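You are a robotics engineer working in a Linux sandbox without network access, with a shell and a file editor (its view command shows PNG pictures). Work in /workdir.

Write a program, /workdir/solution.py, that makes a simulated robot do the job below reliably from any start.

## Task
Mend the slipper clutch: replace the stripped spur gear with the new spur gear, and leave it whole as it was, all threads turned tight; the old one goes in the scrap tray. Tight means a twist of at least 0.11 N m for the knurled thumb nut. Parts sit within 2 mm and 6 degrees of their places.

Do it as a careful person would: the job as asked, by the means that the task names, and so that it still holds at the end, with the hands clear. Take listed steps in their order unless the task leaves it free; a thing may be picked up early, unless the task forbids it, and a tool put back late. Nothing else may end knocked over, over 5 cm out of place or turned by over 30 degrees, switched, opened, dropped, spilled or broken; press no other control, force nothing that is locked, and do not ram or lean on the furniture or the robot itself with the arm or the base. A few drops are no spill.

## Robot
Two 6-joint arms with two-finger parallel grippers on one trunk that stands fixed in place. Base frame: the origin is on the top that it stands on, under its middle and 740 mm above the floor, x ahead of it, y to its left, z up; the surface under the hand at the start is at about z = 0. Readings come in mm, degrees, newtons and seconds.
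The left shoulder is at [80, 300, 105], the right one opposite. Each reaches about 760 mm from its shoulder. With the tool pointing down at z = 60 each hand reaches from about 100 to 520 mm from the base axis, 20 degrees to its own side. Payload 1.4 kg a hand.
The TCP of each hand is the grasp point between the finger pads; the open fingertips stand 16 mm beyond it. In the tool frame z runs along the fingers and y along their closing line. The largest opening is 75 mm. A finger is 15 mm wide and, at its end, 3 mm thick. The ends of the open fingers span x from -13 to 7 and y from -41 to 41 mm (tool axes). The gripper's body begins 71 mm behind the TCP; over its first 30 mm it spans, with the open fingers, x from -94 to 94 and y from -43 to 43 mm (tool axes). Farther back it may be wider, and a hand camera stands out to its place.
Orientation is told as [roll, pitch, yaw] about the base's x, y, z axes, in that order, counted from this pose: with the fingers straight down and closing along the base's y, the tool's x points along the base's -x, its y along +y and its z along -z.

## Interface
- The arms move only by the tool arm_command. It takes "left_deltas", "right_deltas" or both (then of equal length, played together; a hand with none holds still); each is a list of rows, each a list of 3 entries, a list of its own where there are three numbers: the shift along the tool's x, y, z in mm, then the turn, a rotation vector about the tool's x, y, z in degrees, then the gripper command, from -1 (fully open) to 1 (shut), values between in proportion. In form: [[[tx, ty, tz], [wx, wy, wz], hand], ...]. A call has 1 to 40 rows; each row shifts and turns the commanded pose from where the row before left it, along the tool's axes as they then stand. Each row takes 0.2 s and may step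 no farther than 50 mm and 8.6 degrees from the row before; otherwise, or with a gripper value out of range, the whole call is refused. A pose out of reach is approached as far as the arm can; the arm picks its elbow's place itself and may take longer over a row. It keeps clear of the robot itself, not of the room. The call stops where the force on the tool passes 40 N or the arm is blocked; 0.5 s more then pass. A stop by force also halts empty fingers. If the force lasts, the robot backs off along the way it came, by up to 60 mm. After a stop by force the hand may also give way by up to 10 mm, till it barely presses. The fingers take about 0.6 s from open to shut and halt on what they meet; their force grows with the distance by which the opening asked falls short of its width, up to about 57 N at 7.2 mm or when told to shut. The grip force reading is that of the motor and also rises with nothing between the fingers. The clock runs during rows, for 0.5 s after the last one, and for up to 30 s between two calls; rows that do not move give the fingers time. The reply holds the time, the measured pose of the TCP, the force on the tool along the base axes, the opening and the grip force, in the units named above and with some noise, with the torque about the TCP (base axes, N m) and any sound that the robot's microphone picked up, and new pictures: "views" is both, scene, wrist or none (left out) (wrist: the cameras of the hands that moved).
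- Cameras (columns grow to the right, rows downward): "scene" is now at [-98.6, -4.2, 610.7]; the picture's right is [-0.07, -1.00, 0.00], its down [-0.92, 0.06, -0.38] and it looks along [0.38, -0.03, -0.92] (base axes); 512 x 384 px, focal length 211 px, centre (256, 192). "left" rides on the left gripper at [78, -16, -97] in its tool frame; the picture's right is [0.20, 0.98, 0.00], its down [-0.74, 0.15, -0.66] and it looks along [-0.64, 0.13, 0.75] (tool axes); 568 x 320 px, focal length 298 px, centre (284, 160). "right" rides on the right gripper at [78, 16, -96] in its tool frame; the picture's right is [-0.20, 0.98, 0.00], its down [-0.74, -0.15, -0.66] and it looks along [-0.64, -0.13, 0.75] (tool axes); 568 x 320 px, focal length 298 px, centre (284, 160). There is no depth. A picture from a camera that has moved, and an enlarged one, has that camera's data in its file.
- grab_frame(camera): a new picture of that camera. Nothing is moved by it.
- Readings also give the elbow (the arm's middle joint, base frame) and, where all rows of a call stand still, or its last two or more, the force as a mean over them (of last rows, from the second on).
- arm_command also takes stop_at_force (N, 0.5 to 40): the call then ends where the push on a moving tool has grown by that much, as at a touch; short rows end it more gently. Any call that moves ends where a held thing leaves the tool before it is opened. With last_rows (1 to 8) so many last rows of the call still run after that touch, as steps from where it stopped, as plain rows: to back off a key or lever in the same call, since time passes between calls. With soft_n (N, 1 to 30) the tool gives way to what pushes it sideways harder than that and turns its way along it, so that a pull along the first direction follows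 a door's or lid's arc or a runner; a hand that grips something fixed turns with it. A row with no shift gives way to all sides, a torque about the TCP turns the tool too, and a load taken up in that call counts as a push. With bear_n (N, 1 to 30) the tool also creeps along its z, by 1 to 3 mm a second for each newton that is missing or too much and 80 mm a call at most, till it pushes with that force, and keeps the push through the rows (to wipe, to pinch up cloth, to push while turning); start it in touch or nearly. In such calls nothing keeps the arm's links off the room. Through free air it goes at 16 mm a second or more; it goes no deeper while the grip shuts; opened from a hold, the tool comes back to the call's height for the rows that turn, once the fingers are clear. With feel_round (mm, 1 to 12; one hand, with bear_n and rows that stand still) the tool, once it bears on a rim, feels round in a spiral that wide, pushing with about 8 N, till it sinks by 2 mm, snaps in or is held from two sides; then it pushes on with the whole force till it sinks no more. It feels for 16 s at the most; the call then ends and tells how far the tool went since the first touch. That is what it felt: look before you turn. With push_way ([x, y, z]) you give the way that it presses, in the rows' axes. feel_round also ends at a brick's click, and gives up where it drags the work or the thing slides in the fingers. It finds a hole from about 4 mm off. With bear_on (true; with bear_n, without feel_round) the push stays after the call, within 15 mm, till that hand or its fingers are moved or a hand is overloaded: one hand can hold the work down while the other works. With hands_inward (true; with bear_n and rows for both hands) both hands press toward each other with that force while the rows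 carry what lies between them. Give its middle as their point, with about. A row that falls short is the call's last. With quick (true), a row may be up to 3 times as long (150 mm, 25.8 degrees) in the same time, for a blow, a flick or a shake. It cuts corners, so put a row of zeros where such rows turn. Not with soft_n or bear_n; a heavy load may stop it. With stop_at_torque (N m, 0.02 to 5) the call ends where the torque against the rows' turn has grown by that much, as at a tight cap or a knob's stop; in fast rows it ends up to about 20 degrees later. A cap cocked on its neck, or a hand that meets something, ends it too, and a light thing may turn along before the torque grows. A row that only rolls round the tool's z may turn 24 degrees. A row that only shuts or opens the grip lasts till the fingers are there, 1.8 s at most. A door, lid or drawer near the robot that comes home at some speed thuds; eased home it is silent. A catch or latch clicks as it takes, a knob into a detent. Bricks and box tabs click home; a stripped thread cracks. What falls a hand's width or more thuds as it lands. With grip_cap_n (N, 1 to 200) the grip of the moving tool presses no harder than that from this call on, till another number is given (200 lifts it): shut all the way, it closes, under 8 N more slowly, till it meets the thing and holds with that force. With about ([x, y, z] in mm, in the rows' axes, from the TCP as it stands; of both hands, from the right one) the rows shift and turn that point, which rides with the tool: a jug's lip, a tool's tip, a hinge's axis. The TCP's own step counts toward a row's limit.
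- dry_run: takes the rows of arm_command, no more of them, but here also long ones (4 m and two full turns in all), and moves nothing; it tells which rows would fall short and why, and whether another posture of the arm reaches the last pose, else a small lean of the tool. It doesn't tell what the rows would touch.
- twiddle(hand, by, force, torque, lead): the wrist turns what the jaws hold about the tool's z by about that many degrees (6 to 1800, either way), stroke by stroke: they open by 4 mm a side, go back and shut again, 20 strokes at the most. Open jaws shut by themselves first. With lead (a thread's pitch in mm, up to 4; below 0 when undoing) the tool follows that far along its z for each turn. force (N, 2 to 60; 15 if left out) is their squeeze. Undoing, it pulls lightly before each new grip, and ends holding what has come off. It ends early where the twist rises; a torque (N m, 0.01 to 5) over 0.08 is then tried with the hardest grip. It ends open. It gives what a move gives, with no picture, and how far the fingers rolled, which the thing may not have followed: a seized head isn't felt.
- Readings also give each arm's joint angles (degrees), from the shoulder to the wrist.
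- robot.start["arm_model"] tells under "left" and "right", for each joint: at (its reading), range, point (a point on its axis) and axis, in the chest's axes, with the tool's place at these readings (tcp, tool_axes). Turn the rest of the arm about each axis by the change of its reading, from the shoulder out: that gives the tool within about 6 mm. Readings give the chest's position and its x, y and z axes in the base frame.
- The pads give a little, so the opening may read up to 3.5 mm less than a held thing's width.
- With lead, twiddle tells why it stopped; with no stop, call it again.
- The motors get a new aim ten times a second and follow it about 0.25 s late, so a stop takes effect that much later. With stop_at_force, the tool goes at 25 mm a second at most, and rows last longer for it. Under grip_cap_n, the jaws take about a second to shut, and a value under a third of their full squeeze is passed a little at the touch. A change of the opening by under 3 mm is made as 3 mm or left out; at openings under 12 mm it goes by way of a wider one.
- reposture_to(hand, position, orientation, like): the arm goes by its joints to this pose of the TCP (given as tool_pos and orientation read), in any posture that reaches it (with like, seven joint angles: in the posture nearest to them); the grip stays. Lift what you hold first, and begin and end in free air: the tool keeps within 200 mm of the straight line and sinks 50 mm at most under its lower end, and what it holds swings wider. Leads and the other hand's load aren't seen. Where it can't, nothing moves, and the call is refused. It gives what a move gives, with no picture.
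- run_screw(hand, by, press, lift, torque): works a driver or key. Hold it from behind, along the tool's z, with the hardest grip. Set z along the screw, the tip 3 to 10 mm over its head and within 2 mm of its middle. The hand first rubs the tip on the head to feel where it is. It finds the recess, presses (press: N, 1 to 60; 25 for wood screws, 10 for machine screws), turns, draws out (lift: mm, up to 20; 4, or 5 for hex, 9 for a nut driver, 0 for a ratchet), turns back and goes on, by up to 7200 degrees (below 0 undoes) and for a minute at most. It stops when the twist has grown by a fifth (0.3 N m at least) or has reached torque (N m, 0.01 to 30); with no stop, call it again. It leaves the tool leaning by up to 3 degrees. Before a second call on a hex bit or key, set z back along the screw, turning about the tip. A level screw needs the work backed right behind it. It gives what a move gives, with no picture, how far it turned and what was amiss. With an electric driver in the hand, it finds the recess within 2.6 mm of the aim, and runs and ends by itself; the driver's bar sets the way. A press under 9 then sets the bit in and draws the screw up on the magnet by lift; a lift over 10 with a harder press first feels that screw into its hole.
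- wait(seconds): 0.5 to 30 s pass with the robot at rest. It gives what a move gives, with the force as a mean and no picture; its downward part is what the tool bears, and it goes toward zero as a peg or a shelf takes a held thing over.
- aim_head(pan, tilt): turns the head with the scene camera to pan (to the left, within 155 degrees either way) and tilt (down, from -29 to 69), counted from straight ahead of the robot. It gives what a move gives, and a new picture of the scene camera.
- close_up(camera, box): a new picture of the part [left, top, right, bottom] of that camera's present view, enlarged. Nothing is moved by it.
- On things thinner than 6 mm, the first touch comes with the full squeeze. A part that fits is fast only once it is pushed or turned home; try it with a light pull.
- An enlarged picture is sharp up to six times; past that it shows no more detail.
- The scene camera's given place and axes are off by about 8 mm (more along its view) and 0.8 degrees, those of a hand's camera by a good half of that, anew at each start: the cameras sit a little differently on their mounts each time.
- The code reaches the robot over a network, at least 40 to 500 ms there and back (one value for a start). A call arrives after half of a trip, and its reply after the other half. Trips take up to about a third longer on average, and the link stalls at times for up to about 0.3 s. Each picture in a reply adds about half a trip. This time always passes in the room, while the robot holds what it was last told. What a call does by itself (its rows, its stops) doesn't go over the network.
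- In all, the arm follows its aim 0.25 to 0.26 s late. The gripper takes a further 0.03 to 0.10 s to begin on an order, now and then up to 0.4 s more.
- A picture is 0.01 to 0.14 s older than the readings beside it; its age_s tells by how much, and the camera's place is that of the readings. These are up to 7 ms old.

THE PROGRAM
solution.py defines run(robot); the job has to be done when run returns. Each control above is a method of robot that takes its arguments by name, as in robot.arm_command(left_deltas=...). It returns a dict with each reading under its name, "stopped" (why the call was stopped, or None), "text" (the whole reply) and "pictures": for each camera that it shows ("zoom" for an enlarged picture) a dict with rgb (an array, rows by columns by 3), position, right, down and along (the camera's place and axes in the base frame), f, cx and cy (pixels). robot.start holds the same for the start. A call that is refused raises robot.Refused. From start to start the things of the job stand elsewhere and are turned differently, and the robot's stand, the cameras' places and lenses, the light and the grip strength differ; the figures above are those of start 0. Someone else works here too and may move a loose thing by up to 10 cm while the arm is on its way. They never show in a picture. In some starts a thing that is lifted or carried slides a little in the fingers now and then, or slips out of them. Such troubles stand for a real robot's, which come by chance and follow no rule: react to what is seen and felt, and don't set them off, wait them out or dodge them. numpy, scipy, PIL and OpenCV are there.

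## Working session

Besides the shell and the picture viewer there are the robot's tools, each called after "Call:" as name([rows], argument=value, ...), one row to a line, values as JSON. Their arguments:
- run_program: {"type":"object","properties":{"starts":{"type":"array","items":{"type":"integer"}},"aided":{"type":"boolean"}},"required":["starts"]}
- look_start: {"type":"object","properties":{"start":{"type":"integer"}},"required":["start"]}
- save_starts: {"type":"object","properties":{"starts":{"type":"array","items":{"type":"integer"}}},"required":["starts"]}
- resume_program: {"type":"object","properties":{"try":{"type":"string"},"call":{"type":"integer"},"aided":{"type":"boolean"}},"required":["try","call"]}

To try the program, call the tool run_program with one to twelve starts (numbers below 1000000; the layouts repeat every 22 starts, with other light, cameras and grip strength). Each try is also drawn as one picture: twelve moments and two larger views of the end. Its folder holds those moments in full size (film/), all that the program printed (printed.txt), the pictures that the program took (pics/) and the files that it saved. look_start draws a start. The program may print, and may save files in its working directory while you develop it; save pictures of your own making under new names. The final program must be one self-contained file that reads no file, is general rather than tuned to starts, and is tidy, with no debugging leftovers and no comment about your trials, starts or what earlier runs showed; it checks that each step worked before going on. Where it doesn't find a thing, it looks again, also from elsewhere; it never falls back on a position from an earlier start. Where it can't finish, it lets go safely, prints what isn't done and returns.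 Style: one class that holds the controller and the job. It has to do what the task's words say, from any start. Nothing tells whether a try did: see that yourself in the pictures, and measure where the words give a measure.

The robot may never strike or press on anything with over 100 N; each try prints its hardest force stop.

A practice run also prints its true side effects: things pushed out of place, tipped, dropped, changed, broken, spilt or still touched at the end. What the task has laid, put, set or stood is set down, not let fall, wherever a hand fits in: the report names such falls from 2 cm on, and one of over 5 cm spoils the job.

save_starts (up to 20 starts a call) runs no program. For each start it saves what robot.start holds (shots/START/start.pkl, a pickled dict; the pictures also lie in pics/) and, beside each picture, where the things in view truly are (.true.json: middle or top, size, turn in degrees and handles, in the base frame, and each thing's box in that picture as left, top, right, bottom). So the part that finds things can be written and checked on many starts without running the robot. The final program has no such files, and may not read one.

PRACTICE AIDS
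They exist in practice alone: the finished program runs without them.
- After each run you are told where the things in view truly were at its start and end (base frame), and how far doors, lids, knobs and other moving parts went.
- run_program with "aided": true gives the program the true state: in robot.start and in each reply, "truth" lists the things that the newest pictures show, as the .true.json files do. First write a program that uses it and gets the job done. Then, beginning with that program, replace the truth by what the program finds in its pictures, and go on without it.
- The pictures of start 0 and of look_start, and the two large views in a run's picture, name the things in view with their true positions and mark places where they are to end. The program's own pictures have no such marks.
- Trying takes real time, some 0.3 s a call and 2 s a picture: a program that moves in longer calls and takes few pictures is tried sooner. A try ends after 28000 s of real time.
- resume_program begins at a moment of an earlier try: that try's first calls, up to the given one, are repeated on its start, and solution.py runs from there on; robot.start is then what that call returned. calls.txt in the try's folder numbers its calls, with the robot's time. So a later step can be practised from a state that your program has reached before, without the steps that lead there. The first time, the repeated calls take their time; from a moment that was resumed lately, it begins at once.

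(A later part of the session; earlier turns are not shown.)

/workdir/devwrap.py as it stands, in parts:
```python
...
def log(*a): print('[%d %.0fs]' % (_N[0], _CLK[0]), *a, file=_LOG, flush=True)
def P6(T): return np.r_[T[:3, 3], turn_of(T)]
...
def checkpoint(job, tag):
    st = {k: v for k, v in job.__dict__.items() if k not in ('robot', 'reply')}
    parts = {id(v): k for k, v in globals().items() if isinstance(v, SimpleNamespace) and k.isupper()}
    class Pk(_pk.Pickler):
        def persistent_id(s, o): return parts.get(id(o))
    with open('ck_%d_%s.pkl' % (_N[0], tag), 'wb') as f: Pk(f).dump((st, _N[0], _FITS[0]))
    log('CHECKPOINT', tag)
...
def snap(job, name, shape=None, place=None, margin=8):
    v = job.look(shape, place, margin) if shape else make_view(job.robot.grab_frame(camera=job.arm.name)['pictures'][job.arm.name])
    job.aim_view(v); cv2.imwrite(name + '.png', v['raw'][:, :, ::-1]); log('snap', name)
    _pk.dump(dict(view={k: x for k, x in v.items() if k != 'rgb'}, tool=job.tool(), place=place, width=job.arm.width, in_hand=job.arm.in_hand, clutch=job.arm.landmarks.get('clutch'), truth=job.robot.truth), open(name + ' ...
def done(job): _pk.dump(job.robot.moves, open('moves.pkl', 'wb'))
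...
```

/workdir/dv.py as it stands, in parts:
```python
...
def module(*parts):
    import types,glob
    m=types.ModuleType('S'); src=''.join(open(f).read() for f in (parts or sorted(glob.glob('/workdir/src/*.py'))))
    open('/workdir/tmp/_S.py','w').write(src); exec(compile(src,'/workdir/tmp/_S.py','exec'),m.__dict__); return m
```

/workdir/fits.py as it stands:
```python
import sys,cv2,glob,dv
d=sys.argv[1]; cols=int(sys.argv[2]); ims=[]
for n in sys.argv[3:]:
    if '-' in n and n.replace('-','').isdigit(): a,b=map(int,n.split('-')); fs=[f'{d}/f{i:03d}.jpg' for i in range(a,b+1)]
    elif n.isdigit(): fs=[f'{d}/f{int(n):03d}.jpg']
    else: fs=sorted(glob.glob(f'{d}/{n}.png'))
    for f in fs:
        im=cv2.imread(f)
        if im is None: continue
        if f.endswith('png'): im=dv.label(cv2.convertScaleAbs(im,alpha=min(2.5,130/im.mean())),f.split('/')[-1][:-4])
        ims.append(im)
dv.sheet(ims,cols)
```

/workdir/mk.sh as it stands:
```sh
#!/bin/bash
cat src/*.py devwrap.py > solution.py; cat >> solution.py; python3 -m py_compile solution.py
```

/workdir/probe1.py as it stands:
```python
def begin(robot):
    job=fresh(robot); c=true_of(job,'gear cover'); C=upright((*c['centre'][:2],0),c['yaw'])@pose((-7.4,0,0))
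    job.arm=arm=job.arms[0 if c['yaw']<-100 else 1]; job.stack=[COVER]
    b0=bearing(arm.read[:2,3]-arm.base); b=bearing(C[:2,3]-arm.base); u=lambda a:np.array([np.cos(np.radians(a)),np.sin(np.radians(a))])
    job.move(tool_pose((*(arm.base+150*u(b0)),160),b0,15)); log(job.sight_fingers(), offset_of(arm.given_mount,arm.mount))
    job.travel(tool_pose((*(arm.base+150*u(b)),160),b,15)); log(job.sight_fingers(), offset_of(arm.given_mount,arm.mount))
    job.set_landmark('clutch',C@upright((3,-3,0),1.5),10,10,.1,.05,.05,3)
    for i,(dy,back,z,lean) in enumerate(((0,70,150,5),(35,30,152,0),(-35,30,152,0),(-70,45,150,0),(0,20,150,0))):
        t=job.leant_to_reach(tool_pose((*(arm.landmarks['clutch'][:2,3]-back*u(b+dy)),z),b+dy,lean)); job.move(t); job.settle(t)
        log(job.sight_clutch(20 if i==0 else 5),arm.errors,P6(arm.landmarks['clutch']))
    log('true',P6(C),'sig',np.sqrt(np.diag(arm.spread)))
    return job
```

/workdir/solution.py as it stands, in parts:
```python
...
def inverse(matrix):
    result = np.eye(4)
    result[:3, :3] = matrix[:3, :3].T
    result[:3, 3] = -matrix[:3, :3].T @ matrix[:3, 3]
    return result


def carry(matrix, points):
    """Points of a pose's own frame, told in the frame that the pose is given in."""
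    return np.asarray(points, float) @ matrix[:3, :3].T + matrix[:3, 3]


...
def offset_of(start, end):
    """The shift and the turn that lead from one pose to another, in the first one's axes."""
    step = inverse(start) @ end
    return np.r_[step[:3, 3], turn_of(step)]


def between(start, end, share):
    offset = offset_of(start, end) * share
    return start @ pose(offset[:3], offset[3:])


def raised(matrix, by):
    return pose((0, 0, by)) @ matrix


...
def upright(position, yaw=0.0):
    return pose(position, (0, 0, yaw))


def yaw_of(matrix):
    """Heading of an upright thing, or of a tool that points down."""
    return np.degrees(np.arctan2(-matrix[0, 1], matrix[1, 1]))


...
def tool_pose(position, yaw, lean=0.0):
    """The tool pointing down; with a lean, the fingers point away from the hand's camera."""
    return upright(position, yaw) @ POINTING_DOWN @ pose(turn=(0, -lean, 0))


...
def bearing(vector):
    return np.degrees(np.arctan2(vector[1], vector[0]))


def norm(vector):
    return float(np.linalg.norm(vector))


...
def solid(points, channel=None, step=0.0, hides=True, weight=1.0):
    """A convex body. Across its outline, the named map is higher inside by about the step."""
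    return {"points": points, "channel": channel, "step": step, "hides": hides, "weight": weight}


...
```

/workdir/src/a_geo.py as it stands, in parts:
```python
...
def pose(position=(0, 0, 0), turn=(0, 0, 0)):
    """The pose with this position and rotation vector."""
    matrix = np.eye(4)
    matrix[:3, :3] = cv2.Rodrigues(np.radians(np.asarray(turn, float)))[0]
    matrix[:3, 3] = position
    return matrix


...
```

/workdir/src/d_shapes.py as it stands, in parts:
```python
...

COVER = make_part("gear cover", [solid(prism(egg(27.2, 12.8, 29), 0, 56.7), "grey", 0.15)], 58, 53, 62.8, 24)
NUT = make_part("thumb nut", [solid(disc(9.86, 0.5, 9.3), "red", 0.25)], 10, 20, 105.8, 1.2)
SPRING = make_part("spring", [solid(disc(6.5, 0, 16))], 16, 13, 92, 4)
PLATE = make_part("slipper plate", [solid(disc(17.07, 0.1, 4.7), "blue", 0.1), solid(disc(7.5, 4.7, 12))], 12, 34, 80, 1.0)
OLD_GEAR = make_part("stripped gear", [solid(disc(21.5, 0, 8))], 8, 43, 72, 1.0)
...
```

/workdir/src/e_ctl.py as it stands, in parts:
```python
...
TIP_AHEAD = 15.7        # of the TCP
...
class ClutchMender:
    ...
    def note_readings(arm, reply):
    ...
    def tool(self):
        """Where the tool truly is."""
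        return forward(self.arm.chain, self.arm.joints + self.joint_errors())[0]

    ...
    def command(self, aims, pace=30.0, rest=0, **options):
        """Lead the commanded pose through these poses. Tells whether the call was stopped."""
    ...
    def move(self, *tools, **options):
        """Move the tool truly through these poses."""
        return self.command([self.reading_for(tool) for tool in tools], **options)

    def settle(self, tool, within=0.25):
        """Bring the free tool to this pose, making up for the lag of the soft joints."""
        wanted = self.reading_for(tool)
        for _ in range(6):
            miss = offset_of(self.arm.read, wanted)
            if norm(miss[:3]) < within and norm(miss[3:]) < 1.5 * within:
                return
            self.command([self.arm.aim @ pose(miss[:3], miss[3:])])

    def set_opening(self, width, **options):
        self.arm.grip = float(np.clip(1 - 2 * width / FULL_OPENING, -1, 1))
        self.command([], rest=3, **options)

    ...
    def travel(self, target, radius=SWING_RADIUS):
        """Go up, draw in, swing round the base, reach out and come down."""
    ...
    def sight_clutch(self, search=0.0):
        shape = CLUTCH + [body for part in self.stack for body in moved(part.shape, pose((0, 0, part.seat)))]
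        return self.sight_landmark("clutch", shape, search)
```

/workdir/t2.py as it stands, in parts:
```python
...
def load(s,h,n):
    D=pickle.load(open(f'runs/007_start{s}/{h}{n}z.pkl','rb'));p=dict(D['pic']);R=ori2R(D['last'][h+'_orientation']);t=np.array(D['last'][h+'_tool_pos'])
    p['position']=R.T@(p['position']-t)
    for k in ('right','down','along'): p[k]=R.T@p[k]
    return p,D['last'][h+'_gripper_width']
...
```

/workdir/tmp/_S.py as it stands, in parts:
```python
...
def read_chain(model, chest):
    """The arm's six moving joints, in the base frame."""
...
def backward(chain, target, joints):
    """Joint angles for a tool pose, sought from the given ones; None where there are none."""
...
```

View /workdir/tmp/a.png

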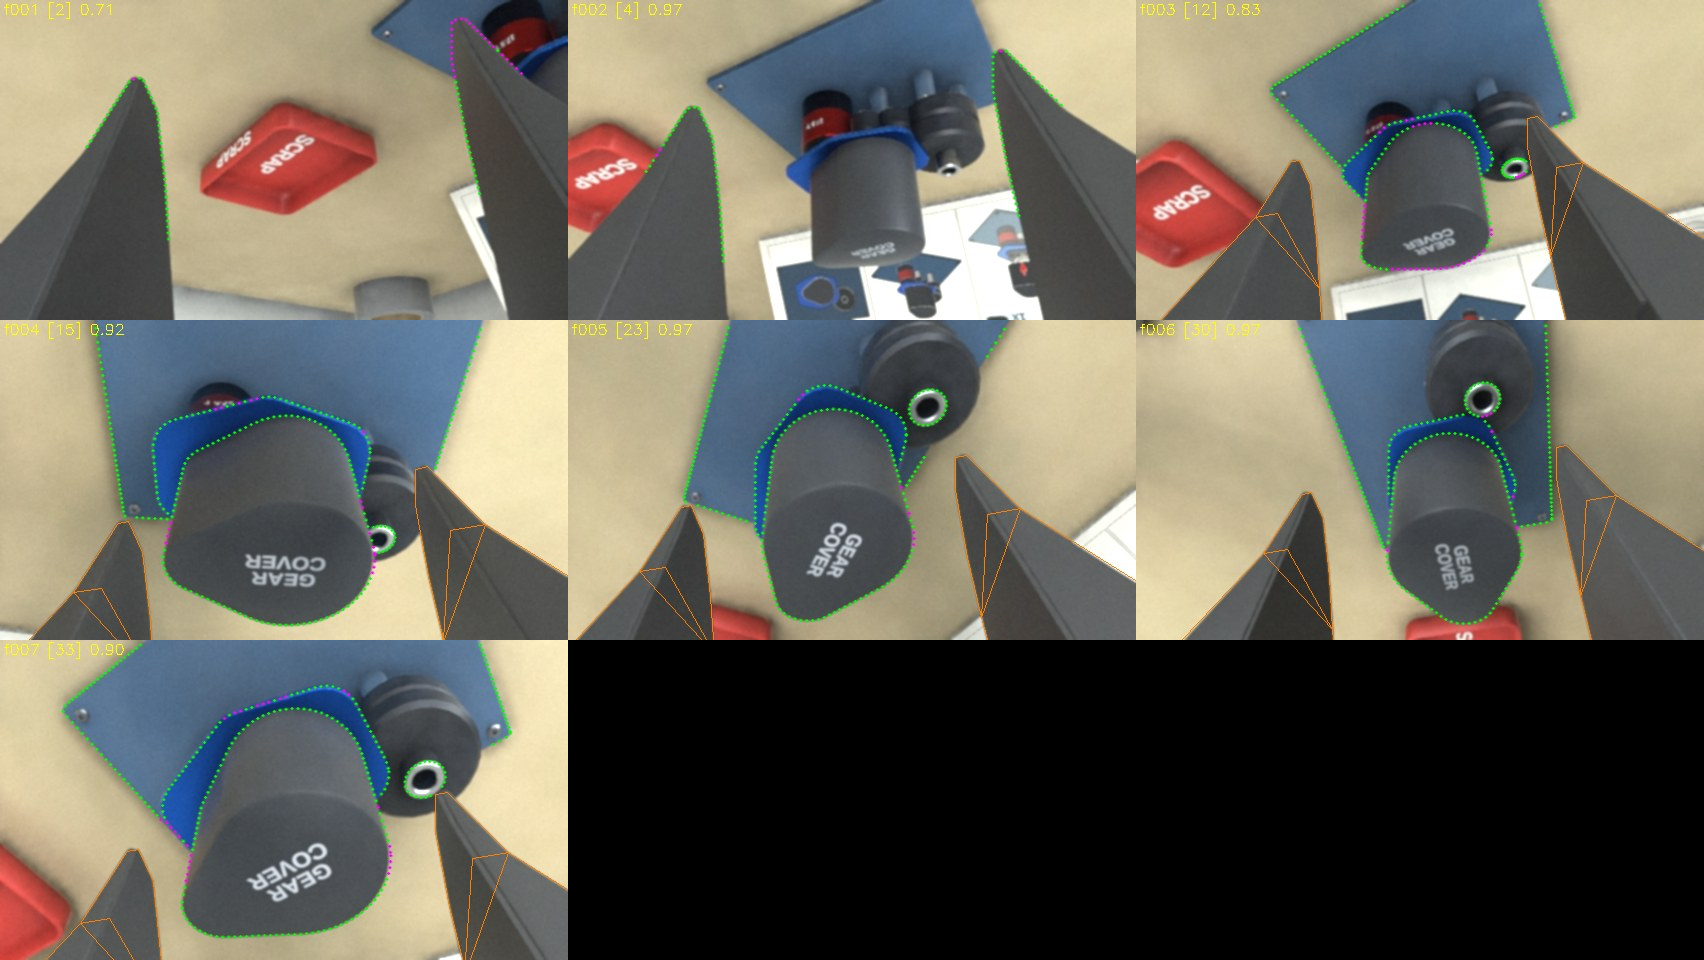

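```bash
cd /workdir; cat > t12.py <<'EOF'
import dv,pickle,numpy as np,sys
S=dv.module(); np.set_printoptions(precision=2,suppress=True,linewidth=200,formatter={'float':'{:6.2f}'.format})
from types import SimpleNamespace
for run in sys.argv[1:]:
    s=int(run.split('start')[1]); st=pickle.load(open(f'shots/{s%22}/start.pkl','rb')); M=pickle.load(open(run+'/moves.pkl','rb')); prev=None
    print(run)
    for n,h,aim,r,o,stop in M:
        ch=S.read_chain(st['arm_model'][h],S.pose((0,0,105))); a=SimpleNamespace(name=h,chain=ch); S.ClutchMender.note_readings(a,r)
        qc=S.backward(ch,aim,a.joints)
        if prev is not None: print(n,o[h+'_deltas'],'dcmd',np.clip(qc-prev[0],-9,9),'dread',np.clip(a.joints-prev[1],-9,9),'lag',qc-a.joints,aim[:3,3]-a.read[:3,3])
        prev=qc,a.joints
EOF
python3 t12.py runs/011_start9 runs/011_start13 | cut -c1-200
```

```text
runs/011_start9
3 4 dcmd [  9.00   0.00  -0.00   0.00  -0.00   0.00] dread [  9.00  -0.16   0.12   0.34   0.02   0.45] lag [ -0.23   0.08  -0.05  -0.13   0.18  -0.09] [  1.21  -0.75   0.10]
5 4 dcmd [ -0.79   9.00  -9.00  -0.57  -0.07  -0.79] dread [ -1.12   9.00  -9.00  -0.72   0.11  -0.82] lag [  0.10   0.25  -0.17   0.02  -0.00  -0.06] [  0.55   0.67  -0.30]
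6 1 dcmd [  0.10   0.25  -0.17   0.02  -0.00  -0.06] dread [  0.06   0.22  -0.05  -0.07  -0.00  -0.04] lag [  0.13   0.29  -0.30   0.11  -0.01  -0.08] [  0.60   0.83   0.10]
7 1 dcmd [  0.03   0.03  -0.12   0.09  -0.00  -0.02] dread [  0.00   0.00   0.00   0.00   0.00   0.00] lag [  0.16   0.32  -0.42   0.20  -0.01  -0.10] [  0.65   1.00   0.50]
8 1 dcmd [  0.03   0.03  -0.12   0.09  -0.00  -0.02] dread [  0.05   0.09  -0.07  -0.02   0.00   0.05] lag [  0.15   0.26  -0.48   0.32  -0.01  -0.18] [  0.40   0.77   1.00]
9 1 dcmd [ -0.02  -0.06  -0.06   0.11  -0.01  -0.07] dread [  0.09   0.28  -0.51   0.23  -0.03  -0.31] lag [  0.04  -0.08  -0.02   0.20   0.01   0.06] [ -0.84  -0.17   0.50]
10 1 dcmd [ -0.11  -0.34   0.45  -0.11   0.02   0.24] dread [ -0.01  -0.27   0.56  -0.18   0.04   0.39] lag [ -0.06  -0.15  -0.13   0.27  -0.01  -0.09] [ -0.59  -0.60   1.20]
11 1 dcmd [ -0.10  -0.06  -0.11   0.07  -0.01  -0.15] dread [ -0.14  -0.03  -0.28   0.21  -0.00  -0.04] lag [ -0.02  -0.18   0.04   0.14  -0.02  -0.21] [ -0.74  -0.53   0.60]
13 5 dcmd [  0.42   9.00  -9.00   7.47  -1.63  -9.00] dread [  0.23   9.00  -9.00   7.90  -1.52  -9.00] lag [  0.18  -0.39   0.46  -0.29  -0.12  -0.08] [ -1.13   0.82  -0.07]
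14 1 dcmd [  0.18  -0.38   0.45  -0.28  -0.12  -0.07] dread [  0.26  -0.71   0.84  -0.62   0.03  -0.14] lag [  0.09  -0.06   0.07   0.05  -0.27  -0.01] [ -0.96   0.93  -0.04]
16 9 dcmd [ -2.69   0.88  -1.57   1.36   0.29   9.00] dread [ -2.70   0.83  -1.38   1.23  -0.03   9.00] lag [  0.10  -0.01  -0.12   0.18   0.04   0.31] [ -0.44   0.45   0.60]
17 1 dcmd [  0.10  -0.01  -0.12   0.18   0.04   0.31] dread [  0.10  -0.05  -0.00   0.10   0.06   0.50] lag [  0.10   0.04  -0.24   0.27   0.02   0.13] [ -0.38   0.41   0.89]
18 1 dcmd [ -0.00   0.04  -0.12   0.09  -0.02  -0.19] dread [ -0.04   0.05  -0.02   0.11   0.03  -0.04] lag [  0.14   0.03  -0.34   0.25  -0.02  -0.02] [ -0.13   0.76   1.29]
19 1 dcmd [  0.04  -0.01  -0.10  -0.02  -0.05  -0.14] dread [  0.10   0.04  -0.23   0.06  -0.02  -0.09] lag [  0.07  -0.01  -0.21   0.17  -0.05  -0.07] [ -0.17   0.42   0.98]
20 1 dcmd [ -0.07  -0.04   0.13  -0.08  -0.03  -0.05] dread [ -0.02  -0.06   0.08  -0.07  -0.07  -0.22] lag [  0.03   0.00  -0.16   0.16  -0.00   0.10] [ -0.11   0.17   0.68]
21 1 dcmd [ -0.04   0.02   0.05  -0.01   0.05   0.17] dread [ -0.03  -0.00  -0.04  -0.04   0.06  -0.03] lag [  0.01   0.02  -0.07   0.18  -0.01   0.30] [ -0.46   0.12   0.27]
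22 1 dcmd [ -0.01   0.02   0.10   0.02  -0.01   0.20] dread [ -0.02  -0.20   0.55  -0.14  -0.05   0.37] lag [  0.02   0.24  -0.52   0.35   0.03   0.13] [  0.60   0.38   0.97]
24 5 dcmd [  1.47  -3.03   4.38  -1.70   0.08   9.00] dread [  1.31  -2.90   4.20  -1.63   0.08   9.00] lag [  0.19   0.12  -0.34   0.28   0.02   0.28] [ -0.17   1.02   0.85]
25 1 dcmd [  0.19   0.12  -0.34   0.28   0.02   0.28] dread [  0.37  -0.00  -0.14  -0.09   0.02   0.38] lag [  0.00   0.24  -0.54   0.65   0.03   0.18] [ -0.33  -0.16   1.20]
26 1 dcmd [ -0.18   0.12  -0.20   0.37   0.00  -0.10] dread [  0.04   0.18  -0.48   0.67   0.12   0.33] lag [ -0.22   0.18  -0.26   0.34  -0.09  -0.25] [  0.10  -1.04   0.35]
27 1 dcmd [ -0.22  -0.06   0.28  -0.30  -0.11  -0.43] dread [ -0.29   0.14  -0.02  -0.08  -0.07  -0.69] lag [ -0.16  -0.02   0.04   0.11  -0.13   0.01] [ -0.27  -0.63   0.10]
28 1 dcmd [  0.06  -0.20   0.30  -0.23  -0.04   0.26] dread [  0.03  -0.12   0.15  -0.04  -0.02   0.43] lag [ -0.12  -0.10   0.19  -0.08  -0.15  -0.15] [ -0.33  -0.41  -0.15]
29 1 dcmd [  0.04  -0.08   0.15  -0.19  -0.03  -0.17] dread [  0.02   0.06  -0.03   0.06   0.03   0.02] lag [ -0.11  -0.24   0.37  -0.33  -0.21  -0.34] [ -0.30  -0.19  -0.20]
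31 9 dcmd [ -0.04   5.91  -7.57   1.52   0.18  -9.00] dread [ -0.06   5.63  -7.29   1.15   0.07  -9.00] lag [ -0.09   0.03   0.08   0.05  -0.10  -0.32] [ -0.26  -0.56  -0.39]
32 1 dcmd [ -0.09   0.03   0.08   0.05  -0.10  -0.32] dread [ -0.11  -0.05   0.18  -0.02  -0.09  -0.41] lag [ -0.06   0.12  -0.02   0.12  -0.11  -0.24] [ -0.21  -0.31  -0.38]
34 1 dcmd [  0.06  -0.39   1.53  -1.32   0.19   0.19] dread [ -0.06  -0.34   1.71  -1.26   0.00  -0.06] lag [  0.05   0.07  -0.20   0.06   0.09   0.01] [  0.49   0.24   0.43]
35 1 dcmd [ -0.08  -0.16   0.50  -0.34   0.00  -0.08] dread [  0.03  -0.12   0.45  -0.33  -0.00   0.03] lag [ -0.05   0.02  -0.15   0.05   0.09  -0.10] [  0.57  -0.43   0.45]
36 4 dcmd [ -0.35  -0.13   0.34  -0.20   0.01  -0.35] dread [ -0.27  -0.22   0.60  -0.38   0.01  -0.27] lag [ -0.14   0.11  -0.41   0.23   0.09  -0.18] [  1.06  -0.77   1.10]
37 1 dcmd [  0.63  -1.16   1.13   0.01  -0.02   0.63] dread [  0.54  -0.98   0.96   0.01  -0.01   0.34] lag [ -0.04  -0.07  -0.25   0.23   0.08   0.12] [  0.06  -0.36   1.37]
38 4 dcmd [ -0.43   1.17  -1.45   0.29   0.01  -0.43] dread [ -0.41   0.82  -1.13   0.02   0.01  -0.31] lag [ -0.06   0.28  -0.56   0.51   0.08  -0.00] [  0.38  -0.44   1.06]
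39 1 dcmd [ -0.17   2.29  -3.54   1.26   0.01  -0.17] dread [ -0.08   2.21  -3.56   1.45  -0.00   0.02] lag [ -0.15   0.36  -0.55   0.32   0.09  -0.19] [  1.32  -0.74   0.40]
40 4 dcmd [ -0.35   0.73  -1.10   0.38   0.01  -0.35] dread [ -0.47   0.78  -1.29   0.42   0.02  -0.57] lag [ -0.03   0.30  -0.36   0.28   0.09   0.03] [  0.48  -0.24  -0.02]
41 1 dcmd [  0.67  -0.38   0.43  -0.06  -0.02   0.67] dread [  0.54  -0.17   0.39  -0.03  -0.01   0.34] lag [  0.09   0.09  -0.33   0.25   0.07   0.35] [ -0.02   0.59   0.89]
42 4 dcmd [ -0.06  -0.20   0.29  -0.09   0.00  -0.06] dread [ -0.01  -0.03   0.04  -0.01   0.00  -0.01] lag [  0.04  -0.08  -0.08   0.17   0.08   0.30] [ -0.53   0.01   0.80]
43 1 dcmd [  0.01  -0.12   0.11   0.01  -0.00   0.01] dread [  0.04  -0.28   0.18   0.00  -0.00   0.04] lag [  0.01   0.09  -0.15   0.18   0.08   0.26] [ -0.14  -0.05   0.24]
44 4 dcmd [ -0.04   0.13  -0.15   0.03   0.00  -0.04] dread [ -0.03   0.03  -0.02  -0.01   0.00  -0.03] lag [ -0.01   0.18  -0.28   0.22   0.08   0.25] [  0.27   0.01   0.25]
45 1 dcmd [ -0.02   0.15  -0.21   0.06   0.00  -0.02] dread [ -0.11   0.33  -0.40   0.07   0.00  -0.01] lag [  0.07   0.00  -0.09   0.20   0.08   0.23] [ -0.62   0.12   0.48]
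46 4 dcmd [  0.02  -0.08   0.13  -0.05  -0.00   0.02] dread [  0.03  -0.06   0.11  -0.05  -0.00   0.03] lag [  0.06  -0.02  -0.06   0.20   0.08   0.22] [ -0.67   0.02   0.48]
47 1 dcmd [ -0.01   0.09  -0.06  -0.03   0.00  -0.01] dread [ -0.01   0.02  -0.03   0.01   0.00  -0.01] lag [  0.06   0.05  -0.09   0.16   0.08   0.22] [ -0.39   0.10   0.23]
48 4 dcmd [ -0.12  -0.24   0.42  -0.18   0.00  -0.12] dread [ -0.06  -0.10   0.41  -0.11  -0.00   0.04] lag [  0.00  -0.09  -0.08   0.09   0.09   0.06] [ -0.05  -0.24   0.79]
runs/011_start13
3 4 dcmd [  9.00  -0.00   0.00  -0.00  -0.00   0.00] dread [  9.00  -0.02   0.15  -0.13  -0.13  -0.11] lag [  0.05   0.11  -0.19   0.08   0.14   0.16] [  0.36  -0.04   0.60]
5 2 dcmd [ -0.98   9.00  -9.00   0.35  -0.09  -0.98] dread [ -0.87   9.00  -9.00   0.30   0.16  -0.78] lag [ -0.06  -0.10  -0.14   0.13  -0.11  -0.05] [ -0.15   0.01   0.90]
6 1 dcmd [ -0.06  -0.10  -0.14   0.13  -0.11  -0.05] dread [  0.05   0.09  -0.32   0.24   0.00   0.05] lag [ -0.17  -0.28   0.05   0.03  -0.22  -0.14] [ -0.49  -0.29   0.70]
7 1 dcmd [ -0.12  -0.19   0.19  -0.10  -0.11  -0.10] dread [ -0.24  -0.29   0.21  -0.22  -0.21  -0.04] lag [ -0.05  -0.18   0.03   0.15  -0.12  -0.20] [ -0.84  -0.28   0.50]
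8 1 dcmd [  0.13   0.10  -0.02   0.12   0.10  -0.06] dread [  0.15  -0.18   0.08   0.10   0.06  -0.45] lag [ -0.06   0.11  -0.07   0.16  -0.08   0.19] [ -0.38   0.03  -0.01]
9 1 dcmd [ -0.02   0.28  -0.10   0.01   0.04   0.40] dread [ -0.39   0.30  -0.20   0.20  -0.19   0.01] lag [  0.31   0.09   0.03  -0.02   0.15   0.58] [ -0.33   1.03  -0.41]
10 1 dcmd [  0.37  -0.01   0.09  -0.18   0.23   0.38] dread [  0.52  -0.06   0.22  -0.27   0.26   0.71] lag [  0.16   0.13  -0.09   0.06   0.12   0.25] [  0.03   0.44  -0.01]
11 1 dcmd [ -0.14   0.04  -0.12   0.08  -0.03  -0.33] dread [ -0.23   0.13  -0.07   0.04  -0.02  -0.23] lag [  0.24   0.03  -0.14   0.10   0.11   0.15] [ -0.12   0.64   0.49]
13 5 dcmd [  1.97   9.00  -9.00   2.92   0.81  -9.00] dread [  2.37   9.00  -9.00   2.80   0.93  -9.00] lag [ -0.16   0.15  -0.19   0.23  -0.01  -0.21] [  0.20  -0.79   0.24]
14 1 dcmd [ -0.16   0.15  -0.19   0.23  -0.01  -0.21] dread [ -0.17   0.02  -0.10   0.12  -0.09  -0.17] lag [ -0.15   0.28  -0.28   0.34   0.08  -0.25] [  0.30  -0.97   0.18]
16 9 dcmd [ -2.56  -0.06  -0.03  -0.05   0.40   9.00] dread [ -2.70   0.11  -0.24   0.28   0.48   9.00] lag [ -0.01   0.11  -0.08   0.01  -0.01   0.22] [  0.40   0.25  -0.14]
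17 1 dcmd [ -0.01   0.11  -0.08   0.01  -0.01   0.22] dread [ -0.00   0.06  -0.04   0.02  -0.14   0.40] lag [ -0.03   0.17  -0.11   0.00   0.11   0.04] [  0.70  -0.20  -0.28]
18 1 dcmd [ -0.01   0.06  -0.04  -0.01   0.13  -0.18] dread [ -0.11   0.01  -0.10   0.00   0.06  -0.01] lag [  0.07   0.21  -0.05  -0.01   0.18  -0.13] [  0.41  -0.15  -0.72]
19 1 dcmd [  0.10   0.04   0.06  -0.01   0.07  -0.17] dread [  0.26   0.31  -0.06   0.00   0.18  -0.14] lag [ -0.09  -0.06   0.07  -0.03   0.07  -0.16] [  0.01  -0.71  -0.06]
20 1 dcmd [ -0.16  -0.27   0.12  -0.01  -0.11  -0.03] dread [ -0.17   0.00  -0.10   0.18  -0.06  -0.07] lag [ -0.07  -0.33   0.29  -0.22   0.01  -0.12] [ -0.29  -0.56   0.10]
21 1 dcmd [  0.01  -0.27   0.22  -0.19  -0.05   0.04] dread [ -0.02  -0.01  -0.02   0.02  -0.00  -0.02] lag [ -0.04  -0.59   0.52  -0.43  -0.04  -0.06] [ -0.59  -0.31   0.15]
22 1 dcmd [  0.03  -0.27   0.24  -0.21  -0.05   0.06] dread [  0.07  -0.90   0.88  -0.62  -0.02   0.06] lag [ -0.08   0.04  -0.12  -0.03  -0.07  -0.06] [  0.61   0.04   0.31]
24 5 dcmd [  1.99  -2.05   2.75  -0.13   0.08   9.00] dread [  2.02  -1.81   2.52  -0.04  -0.03   9.00] lag [ -0.11  -0.20   0.11  -0.12   0.03  -0.11] [  0.14  -0.60   0.34]
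25 1 dcmd [ -0.11  -0.20   0.11  -0.12   0.03  -0.11] dread [ -0.14  -0.14  -0.10   0.02   0.04  -0.04] lag [ -0.08  -0.27   0.33  -0.27   0.03  -0.18] [ -0.21  -0.60  -0.33]
26 1 dcmd [  0.03  -0.06   0.21  -0.14  -0.00  -0.07] dread [  0.06   0.09   0.12  -0.11   0.03   0.06] lag [ -0.11  -0.41   0.42  -0.30  -0.01  -0.31] [ -0.57  -0.79  -0.09]
27 1 dcmd [ -0.03  -0.15   0.10  -0.04  -0.03  -0.13] dread [ -0.04  -0.09   0.11  -0.02  -0.00  -0.04] lag [ -0.10  -0.48   0.41  -0.32  -0.04  -0.40] [ -0.62  -0.69   0.24]
28 1 dcmd [  0.01  -0.06  -0.01  -0.01  -0.04  -0.09] dread [  0.01  -0.62   0.58  -0.48  -0.05  -0.30] lag [ -0.11   0.08  -0.18   0.15  -0.03  -0.19] [  0.22  -0.39   0.48]
29 1 dcmd [ -0.00   0.55  -0.59   0.46   0.02   0.21] dread [  0.04   0.78  -0.70   0.56  -0.02   0.06] lag [ -0.15  -0.15  -0.07   0.05   0.01  -0.04] [  0.26  -0.69   0.91]
30 1 dcmd [ -0.05  -0.23   0.11  -0.09   0.03   0.15] dread [ -0.11  -0.03  -0.18   0.11  -0.03  -0.01] lag [ -0.09  -0.35   0.22  -0.15   0.07   0.12] [ -0.10  -0.69   0.45]
32 9 dcmd [  0.00   5.38  -5.37   0.15   0.01  -9.00] dread [ -0.14   5.22  -5.50   0.14   0.12  -9.00] lag [  0.05  -0.18   0.36  -0.13  -0.04  -0.23] [ -0.95  -0.21  -0.65]
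33 1 dcmd [  0.05  -0.18   0.36  -0.13  -0.04  -0.23] dread [  0.12  -0.30   0.62  -0.22  -0.01  -0.18] lag [ -0.02  -0.07   0.10  -0.04  -0.06  -0.29] [ -0.20  -0.22  -0.11]
34 1 dcmd [ -0.07   0.11  -0.26   0.09  -0.03  -0.06] dread [ -0.03   0.19  -0.43   0.14   0.01  -0.03] lag [ -0.07  -0.15   0.27  -0.09  -0.10  -0.32] [ -0.66  -0.53  -0.46]
35 1 dcmd [ -0.05  -0.08   0.18  -0.05  -0.03  -0.03] dread [ -0.04  -0.09   0.37  -0.18  -0.01  -0.14] lag [ -0.07  -0.13   0.08   0.04  -0.12  -0.22] [ -0.51  -0.34   0.29]
36 1 dcmd [ -0.01   0.01  -0.19   0.13  -0.03   0.11] dread [ -0.01   0.05  -0.14   0.10  -0.00  -0.01] lag [ -0.07  -0.17   0.03   0.08  -0.15  -0.09] [ -0.56  -0.15   0.63]
37 1 dcmd [  0.01  -0.03  -0.05   0.04  -0.03   0.12] dread [  0.00   0.00   0.00   0.00   0.00   0.00] lag [ -0.06  -0.20  -0.02   0.11  -0.18   0.03] [ -0.61   0.04   0.98]
38 1 dcmd [  0.01  -0.03  -0.05   0.04  -0.03   0.12] dread [  0.01  -0.05  -0.10   0.05   0.01   0.01] lag [ -0.07  -0.19   0.03   0.10  -0.21   0.13] [ -0.76   0.13   0.73]
40 1 dcmd [ -0.04   0.19   1.10  -1.26   0.25  -0.19] dread [ -0.10   0.06   1.09  -1.05  -0.01  -0.10] lag [ -0.01  -0.06   0.04  -0.11   0.04   0.05] [  0.31  -0.01   0.03]
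41 1 dcmd [ -0.10  -0.13   0.43  -0.30  -0.00  -0.10] dread [ -0.00   0.06   0.13  -0.09   0.09  -0.00] lag [ -0.11  -0.25   0.34  -0.33  -0.05  -0.05] [  0.02  -0.40  -0.45]
42 4 dcmd [ -0.41  -0.12   0.29  -0.18  -0.00  -0.41] dread [ -0.43  -0.11   0.39  -0.29  -0.00  -0.43] lag [ -0.10  -0.27   0.23  -0.21  -0.05  -0.04] [ -0.11  -0.38   0.07]
43 1 dcmd [  0.80  -1.08   0.88   0.22   0.01   0.80] dread [  0.62  -1.15   0.91   0.04  -0.08   0.52] lag [  0.09  -0.19   0.20  -0.03   0.04   0.24] [ -0.86   0.14   0.02]
44 4 dcmd [ -0.54   1.07  -1.16   0.08  -0.01  -0.54] dread [ -0.37   0.97  -1.00   0.03  -0.00  -0.27] lag [ -0.08  -0.09   0.03   0.02   0.04  -0.03] [ -0.08  -0.57   0.26]
45 1 dcmd [ -0.24   2.06  -2.88   0.81  -0.00  -0.24] dread [ -0.24   2.02  -2.76   0.63   0.00  -0.24] lag [ -0.09  -0.05  -0.10   0.21   0.03  -0.03] [ -0.32  -0.67   0.70]
46 4 dcmd [ -0.43   0.63  -0.88   0.24  -0.01  -0.43] dread [ -0.42   0.57  -0.99   0.41   0.09  -0.42] lag [ -0.10   0.02   0.01   0.03  -0.07  -0.04] [ -0.07  -0.33  -0.08]
47 1 dcmd [  0.79  -0.31   0.32   0.01   0.01   0.79] dread [  0.59  -0.06   0.14  -0.07  -0.09   0.39] lag [  0.11  -0.23   0.20   0.11   0.04   0.37] [ -1.53   0.13   0.35]
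48 4 dcmd [ -0.07  -0.19   0.24  -0.05  -0.00  -0.07] dread [  0.10  -0.29   0.42  -0.02  -0.00   0.10] lag [ -0.06  -0.13   0.02   0.08   0.04   0.20] [ -0.38  -0.40   0.55]
49 1 dcmd [  0.02  -0.12   0.08   0.03   0.00   0.02] dread [  0.00   0.00   0.00   0.00   0.00   0.00] lag [ -0.04  -0.24   0.10   0.12   0.04   0.22] [ -0.92  -0.51   0.76]
50 4 dcmd [ -0.06   0.12  -0.12   0.00  -0.00  -0.06] dread [ -0.06   0.00   0.02  -0.02   0.00   0.04] lag [ -0.04  -0.13  -0.04   0.14   0.04   0.11] [ -0.41  -0.40   0.81]
51 1 dcmd [ -0.03   0.13  -0.16   0.03  -0.00  -0.03] dread [  0.05   0.15  -0.40   0.25  -0.00  -0.05] lag [ -0.12  -0.15   0.19  -0.07   0.04   0.13] [ -0.30  -0.73  -0.13]
52 4 dcmd [  0.03  -0.07   0.11  -0.03   0.00   0.03] dread [ -0.04  -0.08   0.07  -0.09   0.01   0.06] lag [ -0.06  -0.14   0.23  -0.02   0.03   0.10] [ -0.74  -0.61  -0.25]
53 1 dcmd [ -0.02   0.08  -0.04  -0.04  -0.00  -0.02] dread [ -0.04  -0.00   0.12  -0.12  -0.00  -0.04] lag [ -0.04  -0.06   0.07   0.06   0.03   0.12] [ -0.44  -0.37   0.03]
54 4 dcmd [ -0.14  -0.21   0.34  -0.13  -0.00  -0.14] dread [ -0.12   0.04  -0.03   0.09  -0.01  -0.02] lag [ -0.05  -0.32   0.45  -0.17   0.04   0.00] [ -1.05  -0.77  -0.42]
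```

```bash
cd /workdir
python3 - <<'EOF'
s=open('src/e_ctl.py').read()
s=s.replace('''    def settle(self, tool, within=0.25):''','''    def settle(self, tool, within=0.6):''')
s=s.replace('''        for _ in range(6):
            miss = offset_of(self.arm.read, wanted)
            if norm(miss[:3]) < within and norm(miss[3:]) < 1.5 * within:
                return
            self.command([self.arm.aim @ pose(miss[:3], miss[3:])])''','''        for _ in range(4):
            miss = offset_of(self.arm.read, wanted)
            if norm(miss[:3] * (1, 1, 0.7)) < within and norm(miss[3:5]) < 0.8:
                return
            self.command([self.arm.aim @ between(np.eye(4), inverse(self.arm.read) @ wanted, 0.6)])''')
open('src/e_ctl.py','w').write(s)
s=open('src/d_shapes.py').read()
s=s.replace('58, 53, 62.8, 24)','58, 53, 62.8, 14)')
open('src/d_shapes.py','w').write(s)
s=open('probe1.py').read()
s=s.replace("((0,70,150,5),(35,30,152,0),(-35,30,152,0),(-70,45,150,0),(0,20,150,0))","((0,70,150,5),(40,30,152,0),(-40,30,152,0),(-70,45,150,0))").replace("job.move(t); job.settle(t)","job.move(t)")
s+='''
def grip_pose(place,part,yaw): return tool_pose(carry(place,(0,0,part.tips+TIP_AHEAD)),yaw)
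def shut(job,part,place,force):
    job.arm.grip=1.0; job.command([],rest=6,grip_cap_n=force); job.arm.held=part; job.arm.in_hand=inverse(job.tool())@place
def spot(job,k):
    b=bearing(job.arm.landmarks['clutch'][:2,3]-job.arm.base); u=lambda a:np.array([np.cos(np.radians(a)),np.sin(np.radians(a))])
    r,a=((300,-18),(185,5),(185,-22),(255,1))[k]; return upright((*(job.arm.base+r*u(a)),0),a),a
def park(job,k,tag,place=None):
    arm=job.arm; S,a=spot(job,k); part=arm.held
    S=upright(S[:3,3],a+yaw_of(job.tool()@arm.in_hand)-yaw_of(job.tool())); t=S@inverse(arm.in_hand)
    job.travel(raised(t,15)); snap(job,tag+'_low',[solid(part.shape[0]['points'],'x')],job.tool()@arm.in_hand,12)
    job.move(raised(t,-6),pace=3,stop_at_force=4); log('touch',P6(job.tool()@arm.in_hand)); S=job.tool()@arm.in_hand
    job.set_opening(min(75,part.width+14)); job.command([],rest=2); arm.held=None; S=upright((*S[:2,3],0),yaw_of(S))
    job.move(raised(job.tool(),part.height+8)); snap(job,tag+'_t1',[solid(part.shape[0]['points'],'x')],S,12)
    job.move(raised(job.tool(),30)); snap(job,tag+'_t2',[solid(part.shape[0]['points'],'x')],S,12)
    job.__dict__.setdefault('parked',{})[tag]=S
'''
open('probe1.py','w').write(s)
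EOF
(cat probe1.py; cat <<'EOF'
def run(robot):
    job=begin(robot); arm=job.arm; C=lambda z=0:raised(arm.landmarks['clutch'],z)
    y=yaw_of(C()); t=grip_pose(C(COVER.seat),COVER,y); job.move(raised(t,55)); job.sight_clutch(3)
    t=grip_pose(C(COVER.seat),COVER,y); job.move(raised(t,55),t); job.settle(t); shut(job,COVER,C(COVER.seat),25); job.stack=[OLD_GEAR,PLATE,SPRING,NUT]
    job.move(raised(t,10),pace=3); job.move(raised(t,62),pace=15); snap(job,'cover_up'); park(job,0,'cover'); checkpoint(job,'cover')
    b=bearing(C()[:2,3]-arm.base); job.set_opening(34)
    t=grip_pose(C(NUT.seat),NUT,b); job.travel(raised(t,25)); job.sight_clutch(4); turns=0
    for i in range(16):
        z=NUT.seat+0.8*turns; at=lambda y,dz=0:grip_pose(C(z+dz),NUT,y)
        if i==0: job.move(at(b)); job.sight_clutch(2); y0=b
        else: y0=b+100
        job.move(*[at(y) for y in np.linspace(y0,b-100,26)]); job.settle(at(b-100))
        if i%3==0: job.sight_clutch(0)
        shut(job,NUT,C(z),15); z0=job.tool()[2,3]
        job.move(*[at(b-100+a,a/360*0.8) for a in np.arange(8,201,8)]); turns+=200/360; z1=job.tool()[2,3]
        log('STROKE',i,'turns %.2f'%turns,'rise %.2f'%(z1-z0),offset_of(at(b+100,0.44),job.tool()))
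        if turns>4.2:
            job.move(at(b+100,5.5)); z2=job.tool()[2,3]; log('PULL %.2f'%(z2-z1)); snap(job,'pull%02d'%i,NUT.shape,C(z),12)
            if z2-z1>3.5: break
            job.move(at(b+100,0.44))
        job.set_opening(30); arm.held=None
    checkpoint(job,'nutfree'); done(job)
EOF
) | ./mk.sh
```

```text
(no output)
```

Call:
run_program(starts=[1], aided=true)

```text
start 1: the program ran to its end; ended at 237 s after 114 calls; force stops 0; side effects: sl nut is still touched; picture: runs/012_start1/film.png
truly, at the start (base frame, mm): new spur gear middle [60.0, -106.0, 24.0], turned -39.0 degrees; gear cover middle [320.0, -136.0, 92.0], turned -45.0 degrees; scrap tray top [467.0, -311.0, 4.0], turned -45.0 degrees; scrap tray middle [467.0, -311.0, 13.0], turned -45.0 degrees; leaflet middle [509.0, 35.0, 133.0], turned -48.0 degrees; peg block middle [101.0, -139.0, 13.0], turned -39.0 degrees
truly, at the end (base frame, mm): new spur gear middle [60.0, -106.0, 24.0], turned -39.0 degrees; slipper plate middle [315.0, -131.0, 86.0], turned -45.0 degrees; slipper spring middle [315.0, -131.0, 99.0], turned -45.0 degrees; knurled thumb nut middle [316.0, -130.0, 121.0], turned -20.0 degrees; gear cover middle [359.0, -392.0, 29.0], turned -18.0 degrees; stripped spur gear middle [315.0, -131.0, 76.0], turned -45.0 degrees; scrap tray top [467.0, -311.0, 4.0], turned -45.0 degrees; leaflet middle [509.0, 35.0, 133.0], turned -48.0 degrees; peg block middle [101.0, -139.0, 13.0], turned -39.0 degrees; scrap tray middle [467.0, -311.0, 13.0], turned -45.0 degrees
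```

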